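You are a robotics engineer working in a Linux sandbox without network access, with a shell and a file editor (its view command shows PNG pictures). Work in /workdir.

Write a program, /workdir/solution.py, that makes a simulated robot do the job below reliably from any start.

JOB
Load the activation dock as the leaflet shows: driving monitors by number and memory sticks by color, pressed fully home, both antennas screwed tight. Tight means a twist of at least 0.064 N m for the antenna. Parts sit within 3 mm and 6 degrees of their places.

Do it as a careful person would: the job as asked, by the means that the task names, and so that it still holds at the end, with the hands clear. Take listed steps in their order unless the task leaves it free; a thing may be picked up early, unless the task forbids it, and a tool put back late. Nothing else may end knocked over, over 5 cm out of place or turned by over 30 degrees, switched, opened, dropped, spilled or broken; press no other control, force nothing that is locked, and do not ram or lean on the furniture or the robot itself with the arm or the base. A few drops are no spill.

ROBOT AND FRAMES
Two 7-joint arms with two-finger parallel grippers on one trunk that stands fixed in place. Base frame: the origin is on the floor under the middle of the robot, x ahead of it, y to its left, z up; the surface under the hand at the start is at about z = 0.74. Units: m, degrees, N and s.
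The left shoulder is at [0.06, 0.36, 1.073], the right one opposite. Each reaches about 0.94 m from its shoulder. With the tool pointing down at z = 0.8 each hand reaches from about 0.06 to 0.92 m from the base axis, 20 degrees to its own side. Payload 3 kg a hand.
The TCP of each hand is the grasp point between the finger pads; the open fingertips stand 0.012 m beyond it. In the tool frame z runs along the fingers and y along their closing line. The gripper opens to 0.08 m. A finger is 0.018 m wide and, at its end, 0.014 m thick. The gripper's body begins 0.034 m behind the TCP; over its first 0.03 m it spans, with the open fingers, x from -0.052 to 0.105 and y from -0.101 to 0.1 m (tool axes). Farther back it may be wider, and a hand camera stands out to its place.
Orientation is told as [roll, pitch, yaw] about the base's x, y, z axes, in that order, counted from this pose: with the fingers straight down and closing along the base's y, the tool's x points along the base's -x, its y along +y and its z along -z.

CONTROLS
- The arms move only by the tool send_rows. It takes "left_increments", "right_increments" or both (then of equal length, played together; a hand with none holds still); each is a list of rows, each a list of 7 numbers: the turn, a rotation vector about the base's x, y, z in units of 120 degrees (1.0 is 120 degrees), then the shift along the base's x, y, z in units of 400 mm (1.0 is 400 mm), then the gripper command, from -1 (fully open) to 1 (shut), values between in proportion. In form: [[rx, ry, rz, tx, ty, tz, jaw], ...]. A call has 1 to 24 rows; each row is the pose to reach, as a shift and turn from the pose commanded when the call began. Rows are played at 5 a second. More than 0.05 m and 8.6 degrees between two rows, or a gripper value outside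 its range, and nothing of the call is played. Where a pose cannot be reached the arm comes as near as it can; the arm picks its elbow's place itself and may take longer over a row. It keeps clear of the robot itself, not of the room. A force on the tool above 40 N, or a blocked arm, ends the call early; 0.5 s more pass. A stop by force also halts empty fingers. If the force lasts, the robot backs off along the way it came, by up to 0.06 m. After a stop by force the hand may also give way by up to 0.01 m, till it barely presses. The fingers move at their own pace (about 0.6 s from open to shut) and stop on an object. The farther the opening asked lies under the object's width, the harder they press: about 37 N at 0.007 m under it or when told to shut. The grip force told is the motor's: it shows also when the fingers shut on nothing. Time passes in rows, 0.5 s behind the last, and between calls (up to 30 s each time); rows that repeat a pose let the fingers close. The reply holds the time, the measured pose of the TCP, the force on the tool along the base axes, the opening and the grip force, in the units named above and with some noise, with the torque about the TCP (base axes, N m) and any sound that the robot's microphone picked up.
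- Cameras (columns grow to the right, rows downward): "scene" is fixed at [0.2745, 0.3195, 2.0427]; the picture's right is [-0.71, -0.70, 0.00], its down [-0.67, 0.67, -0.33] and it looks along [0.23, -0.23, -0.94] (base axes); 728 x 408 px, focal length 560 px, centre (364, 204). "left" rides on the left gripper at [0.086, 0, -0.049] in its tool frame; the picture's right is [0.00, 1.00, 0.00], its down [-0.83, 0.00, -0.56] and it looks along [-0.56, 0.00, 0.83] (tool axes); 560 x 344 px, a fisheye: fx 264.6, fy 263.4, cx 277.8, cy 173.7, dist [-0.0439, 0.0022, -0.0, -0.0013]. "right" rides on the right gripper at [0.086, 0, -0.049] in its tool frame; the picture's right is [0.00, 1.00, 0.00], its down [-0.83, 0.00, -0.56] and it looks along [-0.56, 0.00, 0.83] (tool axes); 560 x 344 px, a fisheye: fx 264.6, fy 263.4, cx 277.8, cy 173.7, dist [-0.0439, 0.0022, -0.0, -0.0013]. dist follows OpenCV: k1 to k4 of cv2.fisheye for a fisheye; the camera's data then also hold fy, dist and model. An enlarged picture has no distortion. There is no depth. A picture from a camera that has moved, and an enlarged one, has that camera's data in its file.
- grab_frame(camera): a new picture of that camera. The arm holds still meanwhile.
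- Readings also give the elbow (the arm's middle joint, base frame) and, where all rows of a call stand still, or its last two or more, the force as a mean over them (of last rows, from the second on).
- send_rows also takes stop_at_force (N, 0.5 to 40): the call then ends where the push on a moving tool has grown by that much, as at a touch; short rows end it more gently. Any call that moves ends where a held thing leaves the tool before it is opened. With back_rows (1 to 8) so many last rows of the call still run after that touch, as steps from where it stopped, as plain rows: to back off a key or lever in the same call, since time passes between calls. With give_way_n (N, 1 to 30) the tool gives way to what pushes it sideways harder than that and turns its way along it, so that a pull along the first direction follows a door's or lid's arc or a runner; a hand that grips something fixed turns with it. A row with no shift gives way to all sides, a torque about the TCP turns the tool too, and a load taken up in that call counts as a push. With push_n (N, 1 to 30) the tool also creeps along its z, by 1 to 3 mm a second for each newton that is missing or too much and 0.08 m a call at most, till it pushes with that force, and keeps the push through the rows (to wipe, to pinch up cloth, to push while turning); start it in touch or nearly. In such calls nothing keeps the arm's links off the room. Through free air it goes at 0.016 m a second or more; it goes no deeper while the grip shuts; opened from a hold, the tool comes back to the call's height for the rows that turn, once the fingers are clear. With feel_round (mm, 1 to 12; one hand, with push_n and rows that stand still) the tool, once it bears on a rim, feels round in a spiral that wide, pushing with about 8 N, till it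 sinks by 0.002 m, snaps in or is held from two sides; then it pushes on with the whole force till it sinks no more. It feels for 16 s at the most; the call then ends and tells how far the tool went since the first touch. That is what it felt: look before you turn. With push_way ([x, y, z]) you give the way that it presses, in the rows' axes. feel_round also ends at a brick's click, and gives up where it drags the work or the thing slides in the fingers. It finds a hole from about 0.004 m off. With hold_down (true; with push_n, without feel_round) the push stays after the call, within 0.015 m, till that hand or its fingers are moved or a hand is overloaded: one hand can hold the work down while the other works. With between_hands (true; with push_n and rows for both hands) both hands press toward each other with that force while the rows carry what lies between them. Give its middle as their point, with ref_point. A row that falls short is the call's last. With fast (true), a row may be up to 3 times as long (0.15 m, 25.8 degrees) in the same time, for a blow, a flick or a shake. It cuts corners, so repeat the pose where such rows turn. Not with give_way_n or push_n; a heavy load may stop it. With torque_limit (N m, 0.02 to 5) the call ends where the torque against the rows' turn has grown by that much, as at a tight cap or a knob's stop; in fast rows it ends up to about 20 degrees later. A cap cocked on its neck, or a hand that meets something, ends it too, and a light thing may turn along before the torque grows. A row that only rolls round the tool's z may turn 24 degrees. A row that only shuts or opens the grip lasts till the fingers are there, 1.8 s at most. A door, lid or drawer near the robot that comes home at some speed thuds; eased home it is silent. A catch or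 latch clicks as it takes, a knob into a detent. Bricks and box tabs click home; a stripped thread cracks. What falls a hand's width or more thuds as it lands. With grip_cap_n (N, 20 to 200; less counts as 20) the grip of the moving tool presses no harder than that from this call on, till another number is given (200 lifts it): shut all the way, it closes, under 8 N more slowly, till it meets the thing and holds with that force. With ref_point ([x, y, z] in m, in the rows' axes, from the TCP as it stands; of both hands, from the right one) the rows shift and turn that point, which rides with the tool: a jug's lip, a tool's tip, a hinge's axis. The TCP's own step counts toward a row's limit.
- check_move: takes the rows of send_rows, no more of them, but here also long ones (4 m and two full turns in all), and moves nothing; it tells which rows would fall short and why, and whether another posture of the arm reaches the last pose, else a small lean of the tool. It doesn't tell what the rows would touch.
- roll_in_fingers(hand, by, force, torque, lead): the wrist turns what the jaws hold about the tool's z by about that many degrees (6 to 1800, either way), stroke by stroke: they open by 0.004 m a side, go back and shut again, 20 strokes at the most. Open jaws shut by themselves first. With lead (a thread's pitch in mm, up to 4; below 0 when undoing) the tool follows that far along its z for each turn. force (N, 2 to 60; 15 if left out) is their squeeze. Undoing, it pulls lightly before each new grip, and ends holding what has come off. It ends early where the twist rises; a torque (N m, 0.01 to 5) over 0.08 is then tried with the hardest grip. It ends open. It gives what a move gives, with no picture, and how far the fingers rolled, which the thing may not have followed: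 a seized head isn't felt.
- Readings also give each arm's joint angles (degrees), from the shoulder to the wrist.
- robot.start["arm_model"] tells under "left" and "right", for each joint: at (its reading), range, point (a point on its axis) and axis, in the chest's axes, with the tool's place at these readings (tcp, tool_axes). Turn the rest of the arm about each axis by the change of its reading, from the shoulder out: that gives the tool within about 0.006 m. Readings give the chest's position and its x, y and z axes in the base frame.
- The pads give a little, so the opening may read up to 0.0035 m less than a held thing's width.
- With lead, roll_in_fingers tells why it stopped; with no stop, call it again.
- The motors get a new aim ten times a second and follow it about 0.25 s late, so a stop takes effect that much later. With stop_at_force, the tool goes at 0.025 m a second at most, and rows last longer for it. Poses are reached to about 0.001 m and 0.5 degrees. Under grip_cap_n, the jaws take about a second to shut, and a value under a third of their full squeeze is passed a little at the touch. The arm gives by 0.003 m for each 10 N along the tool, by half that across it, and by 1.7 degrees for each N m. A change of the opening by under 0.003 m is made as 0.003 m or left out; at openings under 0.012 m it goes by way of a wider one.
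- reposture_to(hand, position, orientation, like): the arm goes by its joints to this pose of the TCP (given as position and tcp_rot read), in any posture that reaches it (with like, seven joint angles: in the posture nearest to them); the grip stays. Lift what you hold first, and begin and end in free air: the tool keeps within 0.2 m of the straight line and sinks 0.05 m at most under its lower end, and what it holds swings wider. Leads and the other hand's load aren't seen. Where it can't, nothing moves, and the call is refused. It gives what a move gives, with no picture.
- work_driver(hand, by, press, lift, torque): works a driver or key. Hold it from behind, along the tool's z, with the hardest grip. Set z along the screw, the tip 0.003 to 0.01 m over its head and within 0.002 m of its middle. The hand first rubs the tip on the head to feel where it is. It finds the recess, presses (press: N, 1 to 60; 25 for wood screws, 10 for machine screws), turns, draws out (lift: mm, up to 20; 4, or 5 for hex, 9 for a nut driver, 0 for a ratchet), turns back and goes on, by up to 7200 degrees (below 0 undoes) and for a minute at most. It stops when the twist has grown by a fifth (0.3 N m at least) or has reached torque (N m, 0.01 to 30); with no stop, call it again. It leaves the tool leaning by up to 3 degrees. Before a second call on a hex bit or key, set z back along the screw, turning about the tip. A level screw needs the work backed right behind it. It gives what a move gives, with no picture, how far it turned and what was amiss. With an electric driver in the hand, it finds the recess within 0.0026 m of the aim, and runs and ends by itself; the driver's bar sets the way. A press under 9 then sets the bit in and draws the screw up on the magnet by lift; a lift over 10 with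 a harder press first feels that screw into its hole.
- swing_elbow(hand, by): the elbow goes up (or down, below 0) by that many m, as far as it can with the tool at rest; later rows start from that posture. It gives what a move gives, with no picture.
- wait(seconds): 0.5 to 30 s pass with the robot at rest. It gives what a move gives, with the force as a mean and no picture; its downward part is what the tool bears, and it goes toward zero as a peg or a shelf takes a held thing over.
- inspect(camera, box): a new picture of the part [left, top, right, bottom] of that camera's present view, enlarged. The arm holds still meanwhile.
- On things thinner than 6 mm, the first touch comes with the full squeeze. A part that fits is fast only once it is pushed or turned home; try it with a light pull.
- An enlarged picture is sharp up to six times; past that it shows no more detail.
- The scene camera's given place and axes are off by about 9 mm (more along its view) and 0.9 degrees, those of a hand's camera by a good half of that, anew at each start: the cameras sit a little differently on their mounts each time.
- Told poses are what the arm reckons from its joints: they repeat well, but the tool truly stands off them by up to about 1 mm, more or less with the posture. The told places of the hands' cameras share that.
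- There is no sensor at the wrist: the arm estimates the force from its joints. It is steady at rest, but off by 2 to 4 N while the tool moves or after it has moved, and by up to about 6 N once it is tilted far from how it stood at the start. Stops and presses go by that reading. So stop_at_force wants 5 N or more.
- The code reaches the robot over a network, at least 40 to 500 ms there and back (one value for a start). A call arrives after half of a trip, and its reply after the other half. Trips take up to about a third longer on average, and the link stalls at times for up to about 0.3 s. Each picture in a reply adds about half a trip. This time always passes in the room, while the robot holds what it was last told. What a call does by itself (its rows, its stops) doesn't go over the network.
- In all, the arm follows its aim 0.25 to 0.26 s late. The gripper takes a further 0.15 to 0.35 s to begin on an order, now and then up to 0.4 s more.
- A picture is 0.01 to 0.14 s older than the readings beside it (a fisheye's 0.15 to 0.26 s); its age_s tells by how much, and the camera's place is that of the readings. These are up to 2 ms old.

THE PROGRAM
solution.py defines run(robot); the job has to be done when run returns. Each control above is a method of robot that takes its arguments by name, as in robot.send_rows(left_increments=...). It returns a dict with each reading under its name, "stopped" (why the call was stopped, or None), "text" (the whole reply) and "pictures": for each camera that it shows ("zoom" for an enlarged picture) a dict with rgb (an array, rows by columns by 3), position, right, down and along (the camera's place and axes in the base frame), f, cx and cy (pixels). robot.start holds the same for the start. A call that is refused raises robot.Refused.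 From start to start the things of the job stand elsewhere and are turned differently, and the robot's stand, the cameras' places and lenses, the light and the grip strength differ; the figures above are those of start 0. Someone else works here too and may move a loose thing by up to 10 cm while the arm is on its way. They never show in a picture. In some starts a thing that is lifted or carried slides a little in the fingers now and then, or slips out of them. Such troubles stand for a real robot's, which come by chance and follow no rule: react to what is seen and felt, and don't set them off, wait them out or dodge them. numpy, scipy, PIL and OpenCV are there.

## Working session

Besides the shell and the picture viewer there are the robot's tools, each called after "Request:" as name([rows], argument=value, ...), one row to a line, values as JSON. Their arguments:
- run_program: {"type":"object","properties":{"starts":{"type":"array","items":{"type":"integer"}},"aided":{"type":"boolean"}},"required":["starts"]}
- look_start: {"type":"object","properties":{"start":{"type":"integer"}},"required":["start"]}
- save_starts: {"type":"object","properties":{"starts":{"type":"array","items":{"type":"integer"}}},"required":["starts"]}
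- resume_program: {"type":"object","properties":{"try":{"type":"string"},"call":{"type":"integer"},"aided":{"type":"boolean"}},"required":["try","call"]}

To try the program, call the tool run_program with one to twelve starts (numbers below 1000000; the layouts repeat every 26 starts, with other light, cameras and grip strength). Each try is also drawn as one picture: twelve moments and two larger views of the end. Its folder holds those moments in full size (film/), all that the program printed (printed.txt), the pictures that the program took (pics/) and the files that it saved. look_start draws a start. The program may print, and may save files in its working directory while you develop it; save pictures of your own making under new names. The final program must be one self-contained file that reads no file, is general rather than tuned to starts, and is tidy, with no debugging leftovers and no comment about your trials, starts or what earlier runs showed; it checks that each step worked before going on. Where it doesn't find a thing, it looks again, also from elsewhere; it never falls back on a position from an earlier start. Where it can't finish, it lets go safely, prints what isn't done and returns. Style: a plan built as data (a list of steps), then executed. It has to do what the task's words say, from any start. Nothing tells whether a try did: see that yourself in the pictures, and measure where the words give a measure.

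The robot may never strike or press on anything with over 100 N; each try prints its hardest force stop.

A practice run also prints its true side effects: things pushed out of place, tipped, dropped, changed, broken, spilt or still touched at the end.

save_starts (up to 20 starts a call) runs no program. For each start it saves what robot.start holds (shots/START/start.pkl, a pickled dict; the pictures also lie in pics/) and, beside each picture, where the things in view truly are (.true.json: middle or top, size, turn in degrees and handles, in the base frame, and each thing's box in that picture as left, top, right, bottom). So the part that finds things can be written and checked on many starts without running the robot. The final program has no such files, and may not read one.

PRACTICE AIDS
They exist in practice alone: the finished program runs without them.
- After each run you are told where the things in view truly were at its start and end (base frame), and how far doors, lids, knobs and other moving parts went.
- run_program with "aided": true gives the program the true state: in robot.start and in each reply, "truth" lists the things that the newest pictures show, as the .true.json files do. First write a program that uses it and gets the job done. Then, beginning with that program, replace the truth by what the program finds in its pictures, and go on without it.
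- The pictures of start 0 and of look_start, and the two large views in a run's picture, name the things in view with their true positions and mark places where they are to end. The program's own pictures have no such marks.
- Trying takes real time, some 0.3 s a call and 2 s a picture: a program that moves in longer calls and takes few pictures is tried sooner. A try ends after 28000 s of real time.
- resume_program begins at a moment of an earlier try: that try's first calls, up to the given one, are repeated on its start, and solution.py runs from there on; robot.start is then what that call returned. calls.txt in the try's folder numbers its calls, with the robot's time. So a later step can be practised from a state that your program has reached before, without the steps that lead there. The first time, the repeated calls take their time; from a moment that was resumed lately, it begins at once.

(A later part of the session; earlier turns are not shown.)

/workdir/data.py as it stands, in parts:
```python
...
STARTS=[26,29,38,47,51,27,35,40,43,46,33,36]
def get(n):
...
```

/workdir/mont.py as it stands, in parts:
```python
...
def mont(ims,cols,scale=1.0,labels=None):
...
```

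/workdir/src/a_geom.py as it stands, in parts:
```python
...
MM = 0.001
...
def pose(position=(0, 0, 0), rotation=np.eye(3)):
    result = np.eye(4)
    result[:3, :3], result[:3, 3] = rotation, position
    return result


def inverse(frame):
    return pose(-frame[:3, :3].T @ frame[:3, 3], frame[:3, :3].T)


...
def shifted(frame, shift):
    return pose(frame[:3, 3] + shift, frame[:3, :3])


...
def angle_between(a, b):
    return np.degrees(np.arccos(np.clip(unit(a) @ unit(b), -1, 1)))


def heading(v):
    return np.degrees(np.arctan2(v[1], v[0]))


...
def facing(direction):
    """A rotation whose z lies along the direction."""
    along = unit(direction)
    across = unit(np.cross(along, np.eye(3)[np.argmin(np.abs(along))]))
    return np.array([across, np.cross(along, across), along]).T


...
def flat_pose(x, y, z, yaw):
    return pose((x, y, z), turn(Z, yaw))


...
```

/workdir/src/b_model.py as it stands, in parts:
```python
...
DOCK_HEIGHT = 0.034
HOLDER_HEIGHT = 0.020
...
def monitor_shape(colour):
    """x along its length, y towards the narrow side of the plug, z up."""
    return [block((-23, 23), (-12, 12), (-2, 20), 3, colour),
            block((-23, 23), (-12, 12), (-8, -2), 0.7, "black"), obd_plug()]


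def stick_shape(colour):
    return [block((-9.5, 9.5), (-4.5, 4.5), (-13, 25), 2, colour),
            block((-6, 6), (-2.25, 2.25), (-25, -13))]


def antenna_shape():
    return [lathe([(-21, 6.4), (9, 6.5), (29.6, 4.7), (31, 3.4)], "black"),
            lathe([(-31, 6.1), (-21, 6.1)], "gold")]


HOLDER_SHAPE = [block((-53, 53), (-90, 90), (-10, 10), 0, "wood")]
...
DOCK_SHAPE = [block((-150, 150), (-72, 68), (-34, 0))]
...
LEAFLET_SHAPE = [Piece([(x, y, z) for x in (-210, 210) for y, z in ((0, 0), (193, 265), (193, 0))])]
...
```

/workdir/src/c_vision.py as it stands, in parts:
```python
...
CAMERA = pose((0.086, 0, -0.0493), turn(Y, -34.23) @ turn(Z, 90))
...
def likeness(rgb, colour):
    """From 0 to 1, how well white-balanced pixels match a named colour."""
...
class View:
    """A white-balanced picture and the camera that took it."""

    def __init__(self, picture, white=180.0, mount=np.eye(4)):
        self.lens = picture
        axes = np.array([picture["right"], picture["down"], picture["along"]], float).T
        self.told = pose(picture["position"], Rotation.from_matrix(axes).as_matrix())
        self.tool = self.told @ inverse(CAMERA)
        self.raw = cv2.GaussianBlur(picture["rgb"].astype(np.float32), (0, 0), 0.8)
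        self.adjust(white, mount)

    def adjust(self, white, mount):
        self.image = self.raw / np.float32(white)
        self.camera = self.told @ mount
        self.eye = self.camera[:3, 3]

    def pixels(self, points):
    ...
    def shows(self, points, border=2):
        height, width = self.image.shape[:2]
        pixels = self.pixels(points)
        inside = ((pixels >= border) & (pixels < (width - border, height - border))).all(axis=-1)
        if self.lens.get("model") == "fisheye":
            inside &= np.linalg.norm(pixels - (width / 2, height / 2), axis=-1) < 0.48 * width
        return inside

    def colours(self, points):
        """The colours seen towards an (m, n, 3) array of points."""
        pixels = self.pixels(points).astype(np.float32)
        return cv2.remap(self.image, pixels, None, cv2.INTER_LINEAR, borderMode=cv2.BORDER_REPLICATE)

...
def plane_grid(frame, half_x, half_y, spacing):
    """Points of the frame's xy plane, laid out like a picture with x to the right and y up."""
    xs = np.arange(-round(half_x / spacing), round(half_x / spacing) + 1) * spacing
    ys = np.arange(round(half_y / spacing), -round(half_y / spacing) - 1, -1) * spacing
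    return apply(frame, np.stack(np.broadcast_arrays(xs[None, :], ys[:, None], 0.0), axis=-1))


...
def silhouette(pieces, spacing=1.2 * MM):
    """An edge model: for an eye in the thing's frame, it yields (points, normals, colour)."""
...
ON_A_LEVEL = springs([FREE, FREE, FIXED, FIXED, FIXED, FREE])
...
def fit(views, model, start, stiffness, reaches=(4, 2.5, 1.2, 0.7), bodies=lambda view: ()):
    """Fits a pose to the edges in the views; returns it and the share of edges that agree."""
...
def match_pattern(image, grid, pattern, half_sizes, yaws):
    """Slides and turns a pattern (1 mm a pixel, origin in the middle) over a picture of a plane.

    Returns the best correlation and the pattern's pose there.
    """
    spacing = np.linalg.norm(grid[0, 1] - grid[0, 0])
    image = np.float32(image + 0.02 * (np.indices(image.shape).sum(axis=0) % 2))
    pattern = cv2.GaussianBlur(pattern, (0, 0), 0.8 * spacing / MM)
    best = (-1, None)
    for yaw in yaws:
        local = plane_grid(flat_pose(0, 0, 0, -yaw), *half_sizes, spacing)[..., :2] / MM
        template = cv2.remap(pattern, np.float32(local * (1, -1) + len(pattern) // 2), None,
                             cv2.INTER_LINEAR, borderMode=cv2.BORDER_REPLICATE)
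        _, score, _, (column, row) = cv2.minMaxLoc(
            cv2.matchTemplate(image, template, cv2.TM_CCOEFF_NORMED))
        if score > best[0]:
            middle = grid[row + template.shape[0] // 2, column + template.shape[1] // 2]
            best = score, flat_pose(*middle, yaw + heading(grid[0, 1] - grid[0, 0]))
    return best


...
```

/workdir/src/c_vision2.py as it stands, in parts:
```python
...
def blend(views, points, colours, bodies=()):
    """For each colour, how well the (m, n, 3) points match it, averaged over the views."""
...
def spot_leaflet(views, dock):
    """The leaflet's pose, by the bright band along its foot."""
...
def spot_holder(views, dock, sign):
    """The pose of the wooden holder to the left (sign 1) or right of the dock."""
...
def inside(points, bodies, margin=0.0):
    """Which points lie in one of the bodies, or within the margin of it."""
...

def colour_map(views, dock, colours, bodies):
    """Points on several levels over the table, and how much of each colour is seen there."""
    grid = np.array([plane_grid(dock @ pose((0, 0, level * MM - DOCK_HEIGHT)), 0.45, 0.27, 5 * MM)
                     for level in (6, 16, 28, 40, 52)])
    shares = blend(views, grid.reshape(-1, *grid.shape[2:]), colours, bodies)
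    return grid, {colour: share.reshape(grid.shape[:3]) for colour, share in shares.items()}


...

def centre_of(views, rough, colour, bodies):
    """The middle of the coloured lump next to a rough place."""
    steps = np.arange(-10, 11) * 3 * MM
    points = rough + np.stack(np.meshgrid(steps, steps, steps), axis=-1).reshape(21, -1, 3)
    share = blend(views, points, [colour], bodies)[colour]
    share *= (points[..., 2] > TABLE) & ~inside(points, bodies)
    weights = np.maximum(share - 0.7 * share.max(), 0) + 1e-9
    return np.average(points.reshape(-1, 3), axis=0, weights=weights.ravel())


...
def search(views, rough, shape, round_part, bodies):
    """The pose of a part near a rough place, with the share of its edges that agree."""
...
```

```bash
cd /workdir && cat mk.sh harness.py dev.py data.py t8.py tr.py
```

```text
#!/bin/bash
# mk.sh body.py : library + an experiment
cat src/a_geom.py src/b_model.py src/c_vision.py src/d_arm.py $@ > solution.py
import pickle,os,time,re
np.set_printoptions(suppress=True,linewidth=200,precision=2)
LOG=[]
class Dummy: pass
def setup(robot,key,c,sides=('left','right')):
    f=f'/workdir/state_{key}.pkl'
    rd=dict(robot.start)
    if 'pictures' not in rd or 'scene' not in rd['pictures'] or rd.get('time_s',1)>0.5:
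        st=pickle.load(open(f,'rb'))
        fake=Dummy(); fake.start=st['start']; A={s:Arm(fake,s,dict(st['start'])) for s in('left','right')}
        for s,a in A.items():
            a.robot=robot; a.readings=rd
            a.__dict__.update(st[s])
        if 'left_position' not in rd: A['left'].call('wait',seconds=0.5)
        return A,st['start']
    A={s:Arm(robot,s,rd) for s in('left','right')}
    c=np.array([*c,0.776]); corners=c+np.array([[x,y,0] for x in(-.06,.06) for y in(-.15,.15)])
    for s,a in A.items(): a.move(tool_pose((0.42,0.5*a.sign,1.02))); a.dock=None
    for s in sides:
        a=A[s]; g=a.sign; V=[]
        for off,yaw,pitch in [((-0.09,0.11,0.15),0,0),((-0.05,0.04,0.2),-90,5),((-0.02,0.02,0.18),-180,32)]:
            a.move(tool_pose(c+np.array(off)*(1,g,1),yaw*g,pitch)); V.append(a.zoom(corners))
            if yaw==0: F=a.zoom(apply(a.tool,[(x,y*0.052,z) for x in(-.014,.014) for y in(-1,1) for z in(-.01,.016)]))
        d=spot_dock(V[0]); d,_=fit(V[:1],DOCK_EDGES,d,springs([FREE,FREE,3,300,300,FREE]),(6,3,2)); a.white=dock_white(V[0],d)
        a.dock,a.mount,ag=calibrate(V,F,d,a.white,lambda v:()); print(s,'dock',a.dock[:3,3]*1000,heading(a.dock[:3,0]),ag)
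        a.move(tool_pose((0.42,0.5*a.sign,1.02)))
    pickle.dump({'start':dict(robot.start),**{s:dict(white=a.white,mount=a.mount,dock=a.dock,offsets=a.offsets) for s,a in A.items()}},open(f,'wb'))
    return A,robot.start
def say(a,tag,rep=None,text=False):
    r=a.readings
    print(f"{tag}: t={r['time_s']:.1f} p={a.tool[:3,3]*1000} ang={tool_angles(a.tool)} F={a.reading('ft_force')} M={np.round(a.reading('moment'),3).tolist()} w={a.width*1000:.1f} g={a.reading('grasp_force')} stop={r.get('stopped')}")
    if text: print('    TEXT',' | '.join(l for l in r['text'].split('\n') if not re.match(r'(left|right|chest|time)[_ ]',l))[:600])
def things(a,name):
    return [(t['centre'],t['yaw'],t['tilt']) for t in a.readings.get('truth',[]) if t['name']==name]
def shot(a,tag,points):
    v=a.zoom(points); LOG.append((tag,a.side,v.lens,a.width)); cv2.imwrite(f'z_{len(LOG):02d}_{tag}.png',v.lens['rgb'][:,:,::-1]); pickle.dump(LOG,open('log.pkl','wb')); return v
def box(c,r): return np.array(c)+np.array(list(itertools.product((-r,r),repeat=3)))
import glob,pickle,sys,time,os
for f in sorted(glob.glob('/workdir/src/*.py')): exec(open(f).read())
from mont import mont
np.set_printoptions(suppress=True,linewidth=200,precision=2)
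def overlay(view,items,scale=1,raw=True):
    im=np.ascontiguousarray(np.clip(view.image*190,0,255).astype(np.uint8)[:,:,::-1])
    if scale!=1: im=cv2.resize(im,None,fx=scale,fy=scale,interpolation=cv2.INTER_CUBIC)
    for frame,pieces in items:
        for p in pieces:
            pts,_=p.outline(apply(inverse(frame),view.eye),0.7*MM)
            for q in view.pixels(apply(frame,pts)):
                if abs(q).max()<5000: cv2.circle(im,tuple(int(round(c)) for c in (q+0.5)*scale-0.5),0,(0,255,255) if p.colour!='black' else (255,255,0),-1)
    return im
from dev import *
import json
STARTS=[26,29,38,47,51,27,35,40,43,46,33,36]
def get(n):
    L=pickle.load(open(f'/workdir/runs/017_start{n}/log.pkl','rb'))
    f=f'/workdir/v/cal_{n}.pkl'
    if not os.path.exists(f):
        C={}
        for s in('left','right'):
            V=[View(l['lens']) for l in L if l['tag']=='dock' and l['side']==s]; F=[View(l['lens']) for l in L if l['tag']=='pads' and l['side']==s][0]
            d,v=spot_dock(V); d,_=fit([v],DOCK_EDGES,d,springs([FREE,FREE,3,300,300,FREE]),(6,3,2)); w=dock_white(v,d)
            D,m,ag=calibrate(V,F,d,w,lambda v:()); C[s]=dict(dock=D,mount=m,white=w,ag=ag)
        pickle.dump(C,open(f,'wb'))
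    C=pickle.load(open(f,'rb'))
    for l in L[1:]:
        c=C[l['side']]; l['view']=View(l['lens'],c['white'],c['mount']); l['view'].opening=l['width']
    tr={}
    for l in L:
        for t in l['truth'] or []: tr[(t['name'],tuple(np.round(t['centre'],2)))]=t
    return L,C,list(tr.values())
if __name__=='__main__':
  for n in STARTS:
    L,C,tr=get(n); out=[n]
    for s in C:
        a=[l['view'] for l in L if l['tag']=='dock' and l['side']==s][0]; b=[l['view'] for l in L if l['tag']=='dock2' and l['side']==s][0]
        d=difference(fit([a],DOCK_EDGES,C[s]['dock'],ON_A_LEVEL,(2,1.2))[0],fit([b],DOCK_EDGES,C[s]['dock'],ON_A_LEVEL,(2,1.2))[0])[:2]/MM
        out+=[(C[s]['dock'][:3,3]*1000).round(1),round(heading(C[s]['dock'][:3,0]),1),round(C[s]['ag'],2),d]
    lf=[t for t in tr if t['name']=='leaflet']
    print(*out,[(np.round(np.array(t['centre'])-C['left']['dock'][:3,3],3)[:2].tolist(),t['yaw']) for t in lf],L[1]['lens']['age_s'])
  L,C,tr=get(46)
  cv2.imwrite('v/m.png',mont([l['lens']['rgb'][:,:,::-1] for l in L if l['tag']=='wide'],3))
from data import *
COL=['red','yellow','blue','white','green','orange']
def err(f,tr,name):
    t=min((t for t in tr if t['name']==name),key=lambda t:np.linalg.norm(f[:3,3]-t['centre']))
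    return (f[:3,3]-t['centre'])/MM,t
for n in map(int,sys.argv[1:]):
    L,C,tr=get(n); V=[l['view'] for l in L if l['tag']=='wide']; D=C['left']['dock']; t0=time.time()
    lf=spot_leaflet(V,D); e,t=err(lf@pose((0,0.0965,0.133)),tr,'leaflet'); print(n,'leaflet',e,heading(lf[:3,0])-t['yaw'],end=' ')
    B=[(D,DOCK_SHAPE),(lf,LEAFLET_SHAPE)]
    for g in(1,-1):
        h=spot_holder(V,D,g); e,t=err(h,tr,'plug-in holder'); print(e,round(heading(h[:3,0])-t['yaw'],1),end=' '); B.append((h,HOLDER_SHAPE))
    grid,M=colour_map(V,D,COL+['pink','purple','black'],B); print('t',time.time()-t0)
    for c in COL+['pink','purple','black']:
        shape=monitor_shape(c) if c in COL else antenna_shape() if c=='black' else stick_shape(c)
        name='driving monitor' if c in COL else 'antenna' if c=='black' else 'memory stick'
        sh=M[c]*~inside(grid,B,4*MM)
        for p in peaks(grid,sh,4 if c=='black' else 2):
            t0=time.time(); v=sh[np.linalg.norm(grid-p,axis=-1)<1e-4][0]
            W=[w for w in V if w.shows(p)]
            F=search(W,p,shape,c=='black',B); F.sort(key=lambda f:-f[0]); s,ag,f=F[0]; e,t=err(f,tr,name)
            print(f"  {c} {v:.2f} err {e} lean {angle_between(f[:3,2],Z):.0f}/{t['tilt']} yaw {wrapped(2*(heading(f[:3,0])-t['yaw']))/2:.0f}",[(int(s),round(float(a),2)) for s,a,_ in F[:3]],'%.1fs'%(time.time()-t0))
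            if ag>0.5 and c in COL: B=B+[(f,shape)]; break
import json,glob,sys
def truth(s):
    out={}
    for c in ['scene','left','right']:
        for t in json.load(open(f'shots/{s}/pics/000_{c}.true.json'))['things']:
            out[(t['name'],tuple(t.get('centre',t.get('top',[0]))))]=t
    return list(out.values())
if __name__=='__main__':
  from sheet import load
  for s in range(26):
    d=load(s)
    print('---',s,d['left_position'],d['right_position'],d['pictures']['scene']['position'])
    for t in sorted(truth(s),key=lambda t:t['name']):
        if t['name'] in('driving monitor','plug-in holder','leaflet') or 'dock' in t['name'] :
            if t['name']=='driving monitor' and t['tilt']==0 and t['centre'][2]>0.765: continue
            print('   ',t['name'],t['centre'],t['yaw'],t['tilt'], t['size'] if t['name'] not in('driving monitor','plug-in holder') else '')
```

View /workdir/start0/pics/000_scene.png

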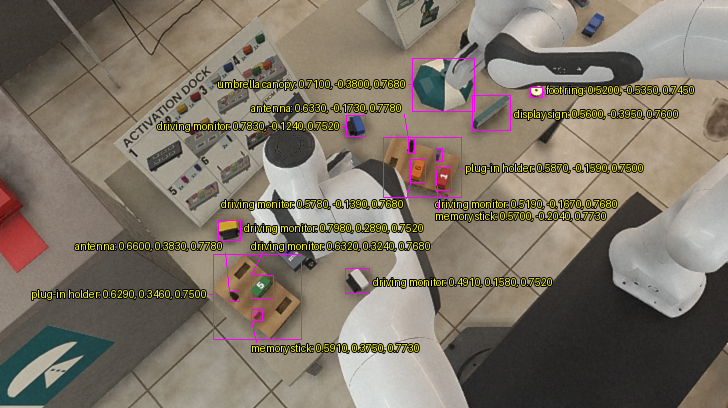

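```bash
cd /workdir && python - <<'E'
from data import *
for n in (46,47):
    L,C,tr=get(n)
    print(n,C['left']['dock'][:3,3])
    for t in sorted(tr,key=lambda t:t['name']): print('  ',t['name'],t['centre'],t['yaw'],t['tilt'],t.get('size'))
L,C,tr=get(46)
cv2.imwrite('v/m.png',mont([l['lens']['rgb'][:,:,::-1] for l in L if l['tag']=='wide'],3))
E
```

```text
46 [ 0.73 -0.01  0.77]
   antenna [0.658, -0.301, 0.778] -106.0 0 [0.013, 0.013, 0.062]
   antenna [0.71, 0.272, 0.778] -92.0 0 [0.013, 0.013, 0.062]
   display base [0.72, -0.695, 0.759] -90.0 0 [0.2, 0.17, 0.039]
   display sign [0.61, -0.495, 0.76] -96.0 0 [0.11, 0.014, 0.04]
   driving monitor [0.552, -0.018, 0.752] 58.0 90 [0.046, 0.024, 0.04]
   driving monitor [0.842, 0.207, 0.752] 121.0 90 [0.046, 0.024, 0.04]
   driving monitor [0.832, -0.237, 0.752] -136.0 90 [0.046, 0.024, 0.04]
   driving monitor [0.576, 0.117, 0.752] -167.0 90 [0.046, 0.024, 0.04]
   driving monitor [0.79, 0.194, 0.752] 72.0 90 [0.046, 0.024, 0.04]
   driving monitor [0.64, -0.238, 0.768] -106.0 0 [0.046, 0.024, 0.04]
   foot ring [0.57, -0.635, 0.745] -90.0 0 [0.03, 0.03, 0.01]
   leaflet [1.037, -0.062, 0.873] -85.0 0 [0.42, 0.193, 0.265]
   memory stick [0.591, -0.281, 0.773] -106.0 0 [0.019, 0.009, 0.05]
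   memory stick [0.64, 0.274, 0.773] -92.0 0 [0.019, 0.009, 0.05]
   plug-in holder [0.634, -0.259, 0.75] -106.0 0 [0.106, 0.18, 0.02]
   plug-in holder [0.674, 0.24, 0.75] -92.0 0 [0.106, 0.18, 0.02]
   umbrella canopy [0.76, -0.48, 0.768] -90.0 0 [0.164, 0.164, 0.057]
47 [ 0.68 -0.01  0.77]
   antenna [0.711, -0.297, 0.778] -95.0 0 [0.013, 0.013, 0.062]
   antenna [0.702, 0.26, 0.778] -93.0 0 [0.013, 0.013, 0.062]
   display base [0.67, -0.695, 0.759] -90.0 0 [0.2, 0.17, 0.039]
   display sign [0.56, -0.495, 0.76] -96.0 0 [0.11, 0.014, 0.04]
   driving monitor [0.514, -0.111, 0.752] -2.0 90 [0.046, 0.024, 0.04]
   driving monitor [0.773, 0.128, 0.755] -89.0 90 [0.046, 0.024, 0.04]
   driving monitor [0.745, -0.245, 0.768] -95.0 0 [0.046, 0.024, 0.04]
   driving monitor [0.518, 0.112, 0.752] 34.0 90 [0.046, 0.024, 0.04]
   driving monitor [0.664, 0.207, 0.768] -93.0 0 [0.046, 0.024, 0.04]
   driving monitor [0.681, -0.239, 0.768] -95.0 0 [0.046, 0.024, 0.04]
   foot ring [0.52, -0.635, 0.745] -90.0 0 [0.03, 0.03, 0.01]
   leaflet [0.958, 0.039, 0.873] -94.0 0 [0.42, 0.193, 0.265]
   memory stick [0.641, -0.291, 0.773] -95.0 0 [0.019, 0.009, 0.05]
   memory stick [0.632, 0.264, 0.773] -93.0 0 [0.019, 0.009, 0.05]
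   plug-in holder [0.679, -0.261, 0.75] -95.0 0 [0.106, 0.18, 0.02]
   plug-in holder [0.665, 0.229, 0.75] -93.0 0 [0.106, 0.18, 0.02]
   umbrella canopy [0.71, -0.48, 0.768] -90.0 0 [0.164, 0.164, 0.057]
```

View /workdir/v/m.png

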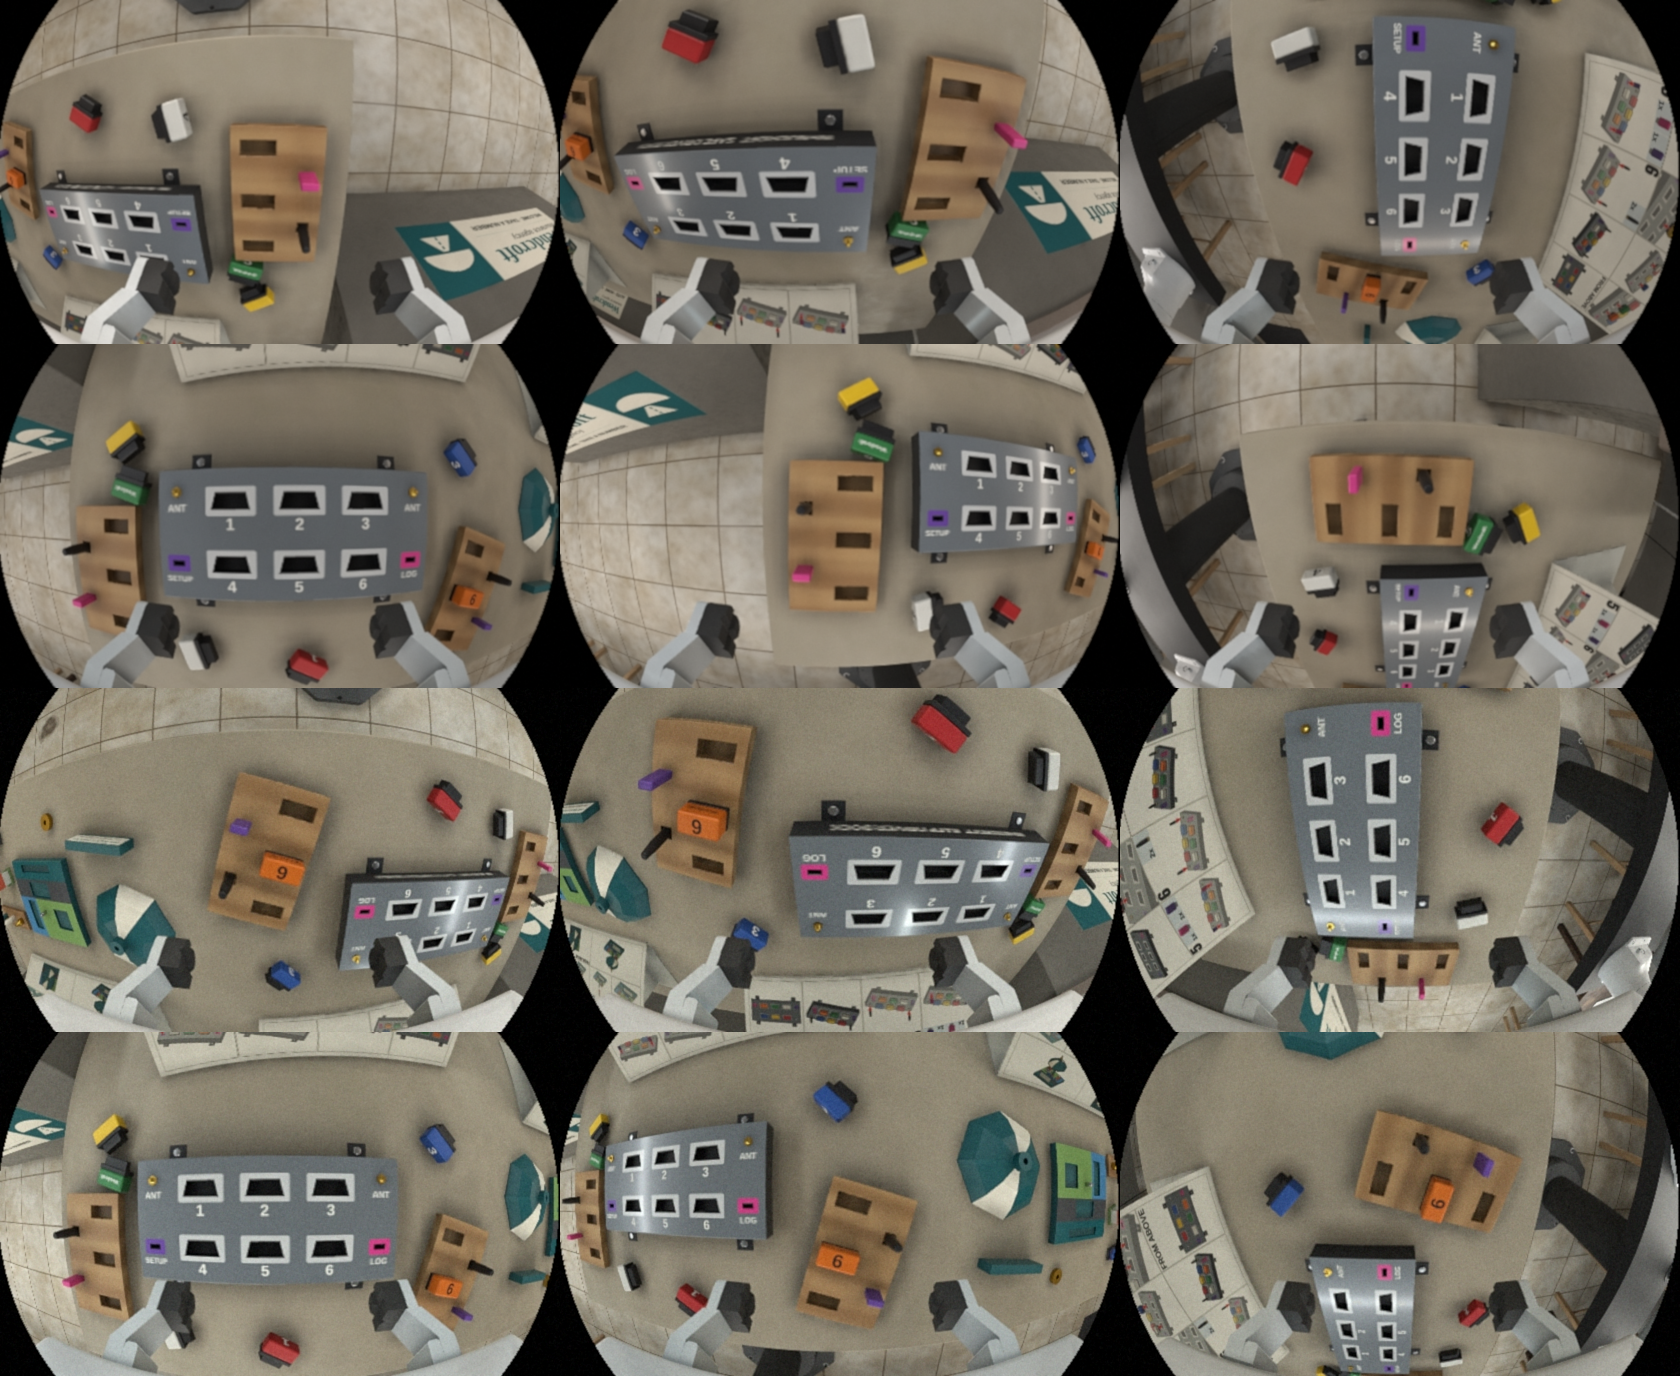

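```bash
cd /workdir && python - <<'E'
from data import *
ims=[]
for n in (46,47):
    L,C,tr=get(n); V=[l['view'] for l in L if l['tag']=='wide']; dock=C['left']['dock']
    for sign in (1,-1):
        grid = plane_grid(dock @ pose((-0.24 * sign, 0, HOLDER_HEIGHT - DOCK_HEIGHT)), 0.27, 0.33, 4 * MM)
        image = blend(V, grid, ["wood"], [(dock, DOCK_SHAPE[:1])])["wood"]
        print(n,sign,spot_holder(V,dock,sign)[:3,3])
        ims.append(cv2.resize(np.uint8(image*255)[:,:,None].repeat(3,2),None,fx=2.5,fy=2.5))
cv2.imwrite('v/a.png',mont(ims,4))
E
```

```text
46 1 [0.67 0.24 0.75]
46 -1 [ 0.87 -0.08  0.75]
47 1 [0.66 0.23 0.75]
47 -1 [ 0.5  -0.45  0.75]
```

View /workdir/v/a.png

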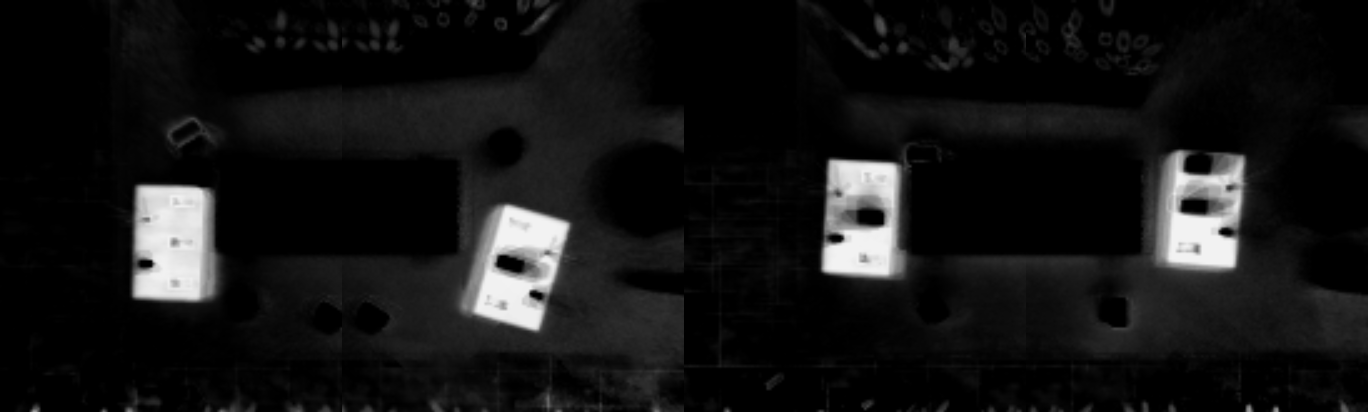

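```bash
cd /workdir && sed -i 's/image = np.float32(image + 0.02 \* (np.indices/image = np.float32(image + 0.12 * (np.indices/' src/c_vision.py && cat > t9.py <<'E'
from data import *
COL=['red','yellow','blue','white','green','orange']
ims={c:[] for c in COL}
for n in STARTS:
    L,C,tr=get(n)
    for l in L:
        if l['tag'][0]=='close' and l['tag'][1]=='driving monitor':
            t=min((t for t in tr if t['name']=='driving monitor'),key=lambda t:np.linalg.norm(np.array(l['tag'][2])-t['centre']))
            if t['tilt']>5: continue
            v=l['view']; f=flat_pose(*t['centre'],t['yaw'])
            g=plane_grid(f@pose((0,0,0.02)),0.02,0.009,0.5*MM); rgb=v.colours(g)
            c=max(COL,key=lambda c:likeness(rgb,c).mean())
            f,ag=fit([v],silhouette(monitor_shape(c)[:1]),f,ON_A_LEVEL)
            g=plane_grid(f@pose((0,0,0.02)),0.012,0.012,0.125*MM); rgb=v.colours(g)
            ims[c].append(np.uint8(np.clip(rgb*190,0,255))[:,:,::-1])
print({c:len(v) for c,v in ims.items()})
cv2.imwrite('v/a.png',np.vstack([np.hstack((ims[c]*8)[:8]) for c in COL if ims[c]]))
E
python t9.py
```

```text
{'red': 2, 'yellow': 10, 'blue': 6, 'white': 0, 'green': 22, 'orange': 24}
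```

View /workdir/v/a.png

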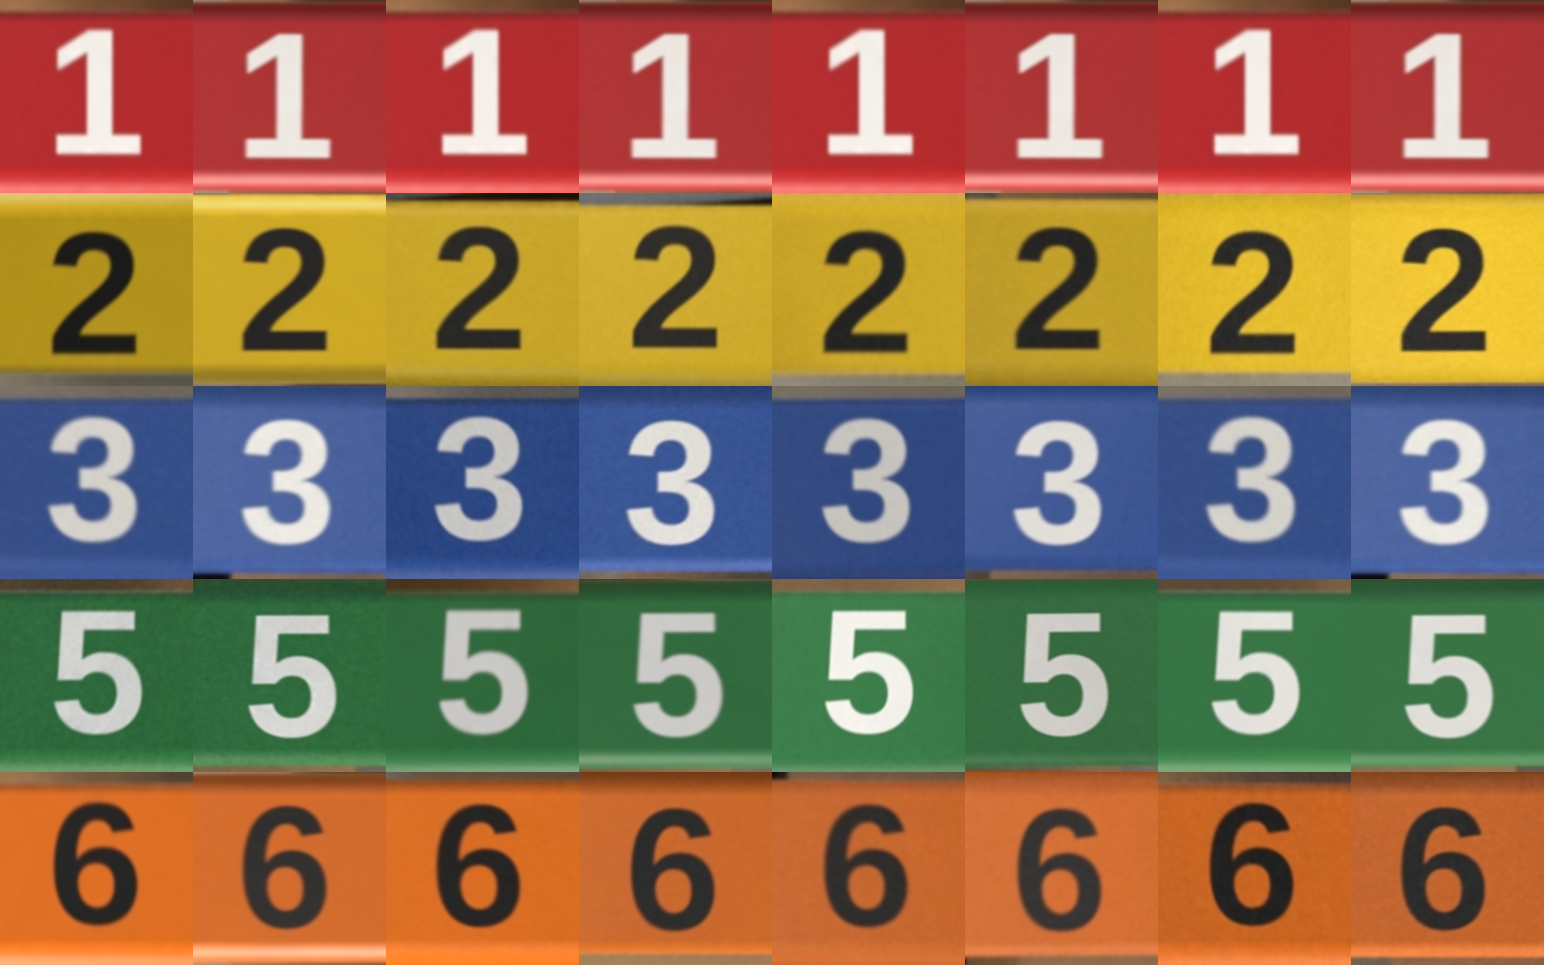

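```bash
cd /workdir && python - <<'E'
import re
s=open('src/c_vision.py').read()
s=s.replace('''    def __init__(self, picture, white=180.0, mount=np.eye(4)):
        self.lens = picture
        axes = np.array([picture["right"], picture["down"], picture["along"]], float).T
        self.told = pose(picture["position"], Rotation.from_matrix(axes).as_matrix())
        self.tool = self.told @ inverse(CAMERA)
        self.raw = cv2.GaussianBlur(picture["rgb"].astype(np.float32), (0, 0), 0.8)
        self.adjust(white, mount)

    def adjust(self, white, mount):
        self.image = self.raw / np.float32(white)
        self.camera = self.told @ mount
        self.eye = self.camera[:3, 3]
''','''    def __init__(self, picture, opening=0.0):
        self.lens, self.opening = picture, opening
        axes = np.array([picture["right"], picture["down"], picture["along"]], float).T
        self.told = pose(picture["position"], Rotation.from_matrix(axes).as_matrix())
        self.raw = cv2.GaussianBlur(picture["rgb"].astype(np.float32), (0, 0), 0.8)
        self.adjust(180.0, np.eye(4))

    def adjust(self, white, mount, shift=np.zeros(3)):
        """Sets the white balance, the camera's error on its mount and the arm's own error."""
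        self.image = self.raw / np.float32(white)
        self.tool = shifted(self.told, shift) @ inverse(CAMERA)
        self.camera = shifted(self.told, shift) @ mount
        self.eye = self.camera[:3, 3]
''')
open('src/c_vision.py','w').write(s)
s=open('data.py').read()
s=s.replace("l['view']=View(l['lens'],c['white'],c['mount']); l['view'].opening=l['width']","l['view']=View(l['lens'],l['width']); l['view'].adjust(c['white'],c['mount'],(C['left']['dock']-c['dock'])[:3,3])")
open('data.py','w').write(s)

s=open('src/c_vision2.py').read()
a=s.index('def colour_map')
s=s[:a]+'''def likely_places(views, dock, colour, bodies, count):
    """Where over the table all views show a small lump of the colour, likeliest first."""
    grid = np.array([plane_grid(dock @ pose((0, 0, level * MM - DOCK_HEIGHT)), 0.42, 0.27, 5 * MM)
                     for level in (6, 16, 28, 40, 52, 64)])
    share = blend(views, grid.reshape(-1, *grid.shape[2:]), [colour], bodies)[colour]
    share = np.array([cv2.GaussianBlur(level, (0, 0), 0.7) - cv2.GaussianBlur(level, (0, 0), 9)
                      for level in share.reshape(grid.shape[:3])]) * ~inside(grid, bodies, 4 * MM)
    for _ in range(count):
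        best = np.unravel_index(share.argmax(), share.shape)
        if share[best] < 0.15:
            return
        yield grid[best]
        share[np.linalg.norm((grid - grid[best])[..., :2], axis=-1) < 0.03] = 0


'''+s[s.index('def centre_of'):]
open('src/c_vision2.py','w').write(s)
E
cat > t8.py <<'E'
from data import *
COL=['red','yellow','blue','white','green','orange']
def err(f,tr,name):
    t=min((t for t in tr if t['name']==name),key=lambda t:np.linalg.norm(f[:3,3]-t['centre']))
    return (f[:3,3]-t['centre'])/MM,t
for n in map(int,sys.argv[1:]):
    L,C,tr=get(n); V=[l['view'] for l in L if l['tag']=='wide']; D=C['left']['dock']; t0=time.time()
    lf=spot_leaflet(V,D); e,t=err(lf@pose((0,0.0965,0.133)),tr,'leaflet'); print(n,'leaflet',e.round(),round(heading(lf[:3,0])-t['yaw'],1),end=' ')
    B=[(D,DOCK_SHAPE),(lf,LEAFLET_SHAPE)]
    for g in(1,-1):
        h=spot_holder(V,D,g); e,t=err(h,tr,'plug-in holder'); print(e.round(1),round(heading(h[:3,0])-t['yaw'],1),end=' '); B.append((h,HOLDER_SHAPE))
    print()
    for c in COL+['pink','purple','black']:
        shape=monitor_shape(c) if c in COL else antenna_shape() if c=='black' else stick_shape(c)
        name='driving monitor' if c in COL else 'antenna' if c=='black' else 'memory stick'
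        t0=time.time(); out=[]; best=(-1,None)
        for p in likely_places(V,D,c,B,5 if c=='black' else 2):
            W=[w for w in V if w.shows(p)]
            F=search(W,p,shape,c=='black',B); F.sort(key=lambda f:-f[0]); s,ag,f=F[0]; e,t=err(f,tr,name)
            out.append(f"[e{np.linalg.norm(e):.0f} l{angle_between(f[:3,2],Z)-t['tilt']:.0f} s{s:.0f} a{ag:.2f}]")
            if s>best[0]: best=(s,f)
        if c!='black': B=B+[(best[1],shape)]
        print('  ',c,*out,'%.0fs'%(time.time()-t0))
E
(python t8.py 46 47 > v/o1.txt 2>&1 &  python t8.py 26 29 > v/o2.txt 2>&1; wait); cat v/o1.txt v/o2.txt
```

```text
46 leaflet [ 4. 10.  0.] 1.0 [ 0.   0.4 -0. ] 0.5 [-0.5 -0.2  0.1] -0.2 
   red [e1 l-0 s1601 a0.73] [e1 l-0 s1612 a0.73] 5s
   yellow [e1 l-3 s1834 a0.60] [e1 l-3 s1832 a0.60] 3s
   blue [e1 l0 s1572 a0.67] [e1 l0 s1550 a0.66] 3s
   white [e1 l-2 s1506 a0.72] [e166 l-20 s951 a0.23] 4s
   green [e2 l1 s1164 a0.48] [e2 l1 s1164 a0.47] 4s
   orange [e1 l2 s1467 a0.72] [e1 l3 s1477 a0.71] 5s
   pink [e177 l28 s258 a0.36] [e3 l1 s305 a0.68] 3s
   purple [e155 l33 s271 a0.43] [e1 l0 s84 a0.69] 2s
   black [e3 l0 s272 a0.76] [e242 l72 s223 a0.41] [e286 l19 s237 a0.12] [e288 l60 s265 a0.00] [e215 l58 s246 a0.17] 7s
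47 leaflet [ 4. -3. -0.] 0.0 [-0.1 -0.1 -0.1] -0.5 [-182.7 -186.9   -0.1] 84.2 
   red [e2 l-1 s1657 a0.74] [e2 l-1 s1643 a0.73] 4s
   yellow [e1 l-1 s1821 a0.65] [e1 l-1 s1838 a0.65] 3s
   blue [e2 l4 s1057 a0.53] [e3 l10 s1104 a0.47] 4s
   white [e1 l-1 s1069 a0.56] [e104 l-65 s758 a0.18] 5s
   green [e0 l1 s542 a0.45] [e0 l1 s547 a0.46] 4s
   orange [e1 l3 s1538 a0.52] [e1 l3 s1525 a0.52] 4s
   pink [e149 l41 s253 a0.32] [e1 l3 s318 a0.64] 3s
   purple [e134 l39 s236 a0.36] [e2 l2 s143 a0.61] 3s
   black [e2 l0 s313 a0.61] [e228 l109 s161 a0.08] [e116 l69 s195 a0.26] [e269 l55 s252 a0.14] [e221 l11 s261 a0.12] 7s
26 leaflet [5. 2. 0.] -0.1 [ 0.5 -0.   0.1] 0.4 [-0.4 -0.4 -0. ] -0.2 
   red [e4 l56 s1184 a0.31] [e4 l56 s1184 a0.30] 3s
   yellow [e1 l-8 s2054 a0.52] [e2 l-10 s2013 a0.51] 4s
   blue [e2 l-10 s1797 a0.50] [e2 l-1 s1769 a0.67] 5s
   white [e1 l-2 s1066 a0.54] [e110 l-20 s1084 a0.15] 4s
   green [e13 l94 s672 a0.31] [e13 l93 s679 a0.31] 3s
   orange [e1 l3 s1535 a0.74] [e2 l1 s1522 a0.74] 4s
   pink [e189 l115 s242 a0.38] [e2 l1 s304 a0.69] 3s
   purple [e3 l3 s157 a0.65] [e171 l26 s280 a0.37] 4s
   black [e274 l97 s179 a0.16] [e200 l39 s224 a0.13] [e3 l1 s317 a0.73] [e207 l81 s189 a0.37] [e172 l80 s409 a0.14] 8s
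29 leaflet [ 7. -2.  0.] -0.2 [1.  0.6 0.2] -0.4 [ 0.6 -0.5  0.2] -0.4 
   red [e1 l-3 s1778 a0.54] [e1 l-2 s1788 a0.55] 4s
   yellow [e1 l2 s1685 a0.78] [e1 l2 s1719 a0.77] 4s
   blue [e1 l-1 s1728 a0.57] [e1 l-1 s1761 a0.57] 4s
   white [e176 l2 s1406 a0.15] [e222 l34 s1246 a0.15] 3s
   green [e15 l88 s520 a0.20] [e14 l92 s600 a0.31] 4s
   orange [e2 l2 s1444 a0.64] [e2 l4 s1431 a0.62] 3s
   pink [e164 l45 s262 a0.40] [e1 l1 s331 a0.58] 3s
   purple [e156 l34 s280 a0.34] [e4 l6 s0 a0.36] 2s
   black [e224 l92 s384 a0.12] [e210 l73 s186 a0.22] [e293 l7 s166 a0.13] [e6 l1 s263 a0.60] [e282 l37 s258 a0.20] 6s
```

```bash
cd /workdir && sed -i 's/image = np.float32(image + 0.12 \* (np.indices/image = np.float32(image + 0.3 * (np.indices/' src/c_vision.py && cat > t10.py <<'E'
from data import *
ims=[]
for n,c in ((26,'green'),(26,'red'),(29,'green'),(29,'purple'),(29,'white')):
    L,C,tr=get(n); V=[l['view'] for l in L if l['tag']=='wide']
    name='memory stick' if c=='purple' else 'driving monitor'
    t=max((t for t in tr if t['name']==name),key=lambda t:np.mean([likeness(v.colours(np.array(t['centre'])[None,None]+np.array([0,0,.008])),c).mean() for v in V]))
    print(n,c,t['centre'],t['yaw'],t['tilt']); p=np.array(t['centre'])
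    r1=[];r2=[]
    for v in sorted([v for v in V if v.shows(p)],key=lambda v:np.linalg.norm(v.eye-p))[:8]:
        g=plane_grid(pose(p,facing(p-v.eye)),0.048,0.048,1*MM)[::-1]; rgb=v.colours(g)
        r1.append(np.uint8(np.clip(rgb*190,0,255))[:,:,::-1]); r2.append(np.uint8(likeness(rgb,c)*255)[:,:,None].repeat(3,2))
    ims+=[np.hstack((r1*2)[:8]),np.hstack((r2*2)[:8])]
cv2.imwrite('v/a.png',cv2.resize(np.vstack(ims),None,fx=1.4,fy=1.4))
E
python t10.py
```

```text
26 green [0.632, 0.324, 0.768] -84.0 0
26 red [0.519, -0.167, 0.768] -64.0 0
29 green [0.776, 0.278, 0.768] -94.0 0
29 purple [0.644, -0.218, 0.773] -119.0 0
29 white [0.591, 0.263, 0.752] -43.0 90
```

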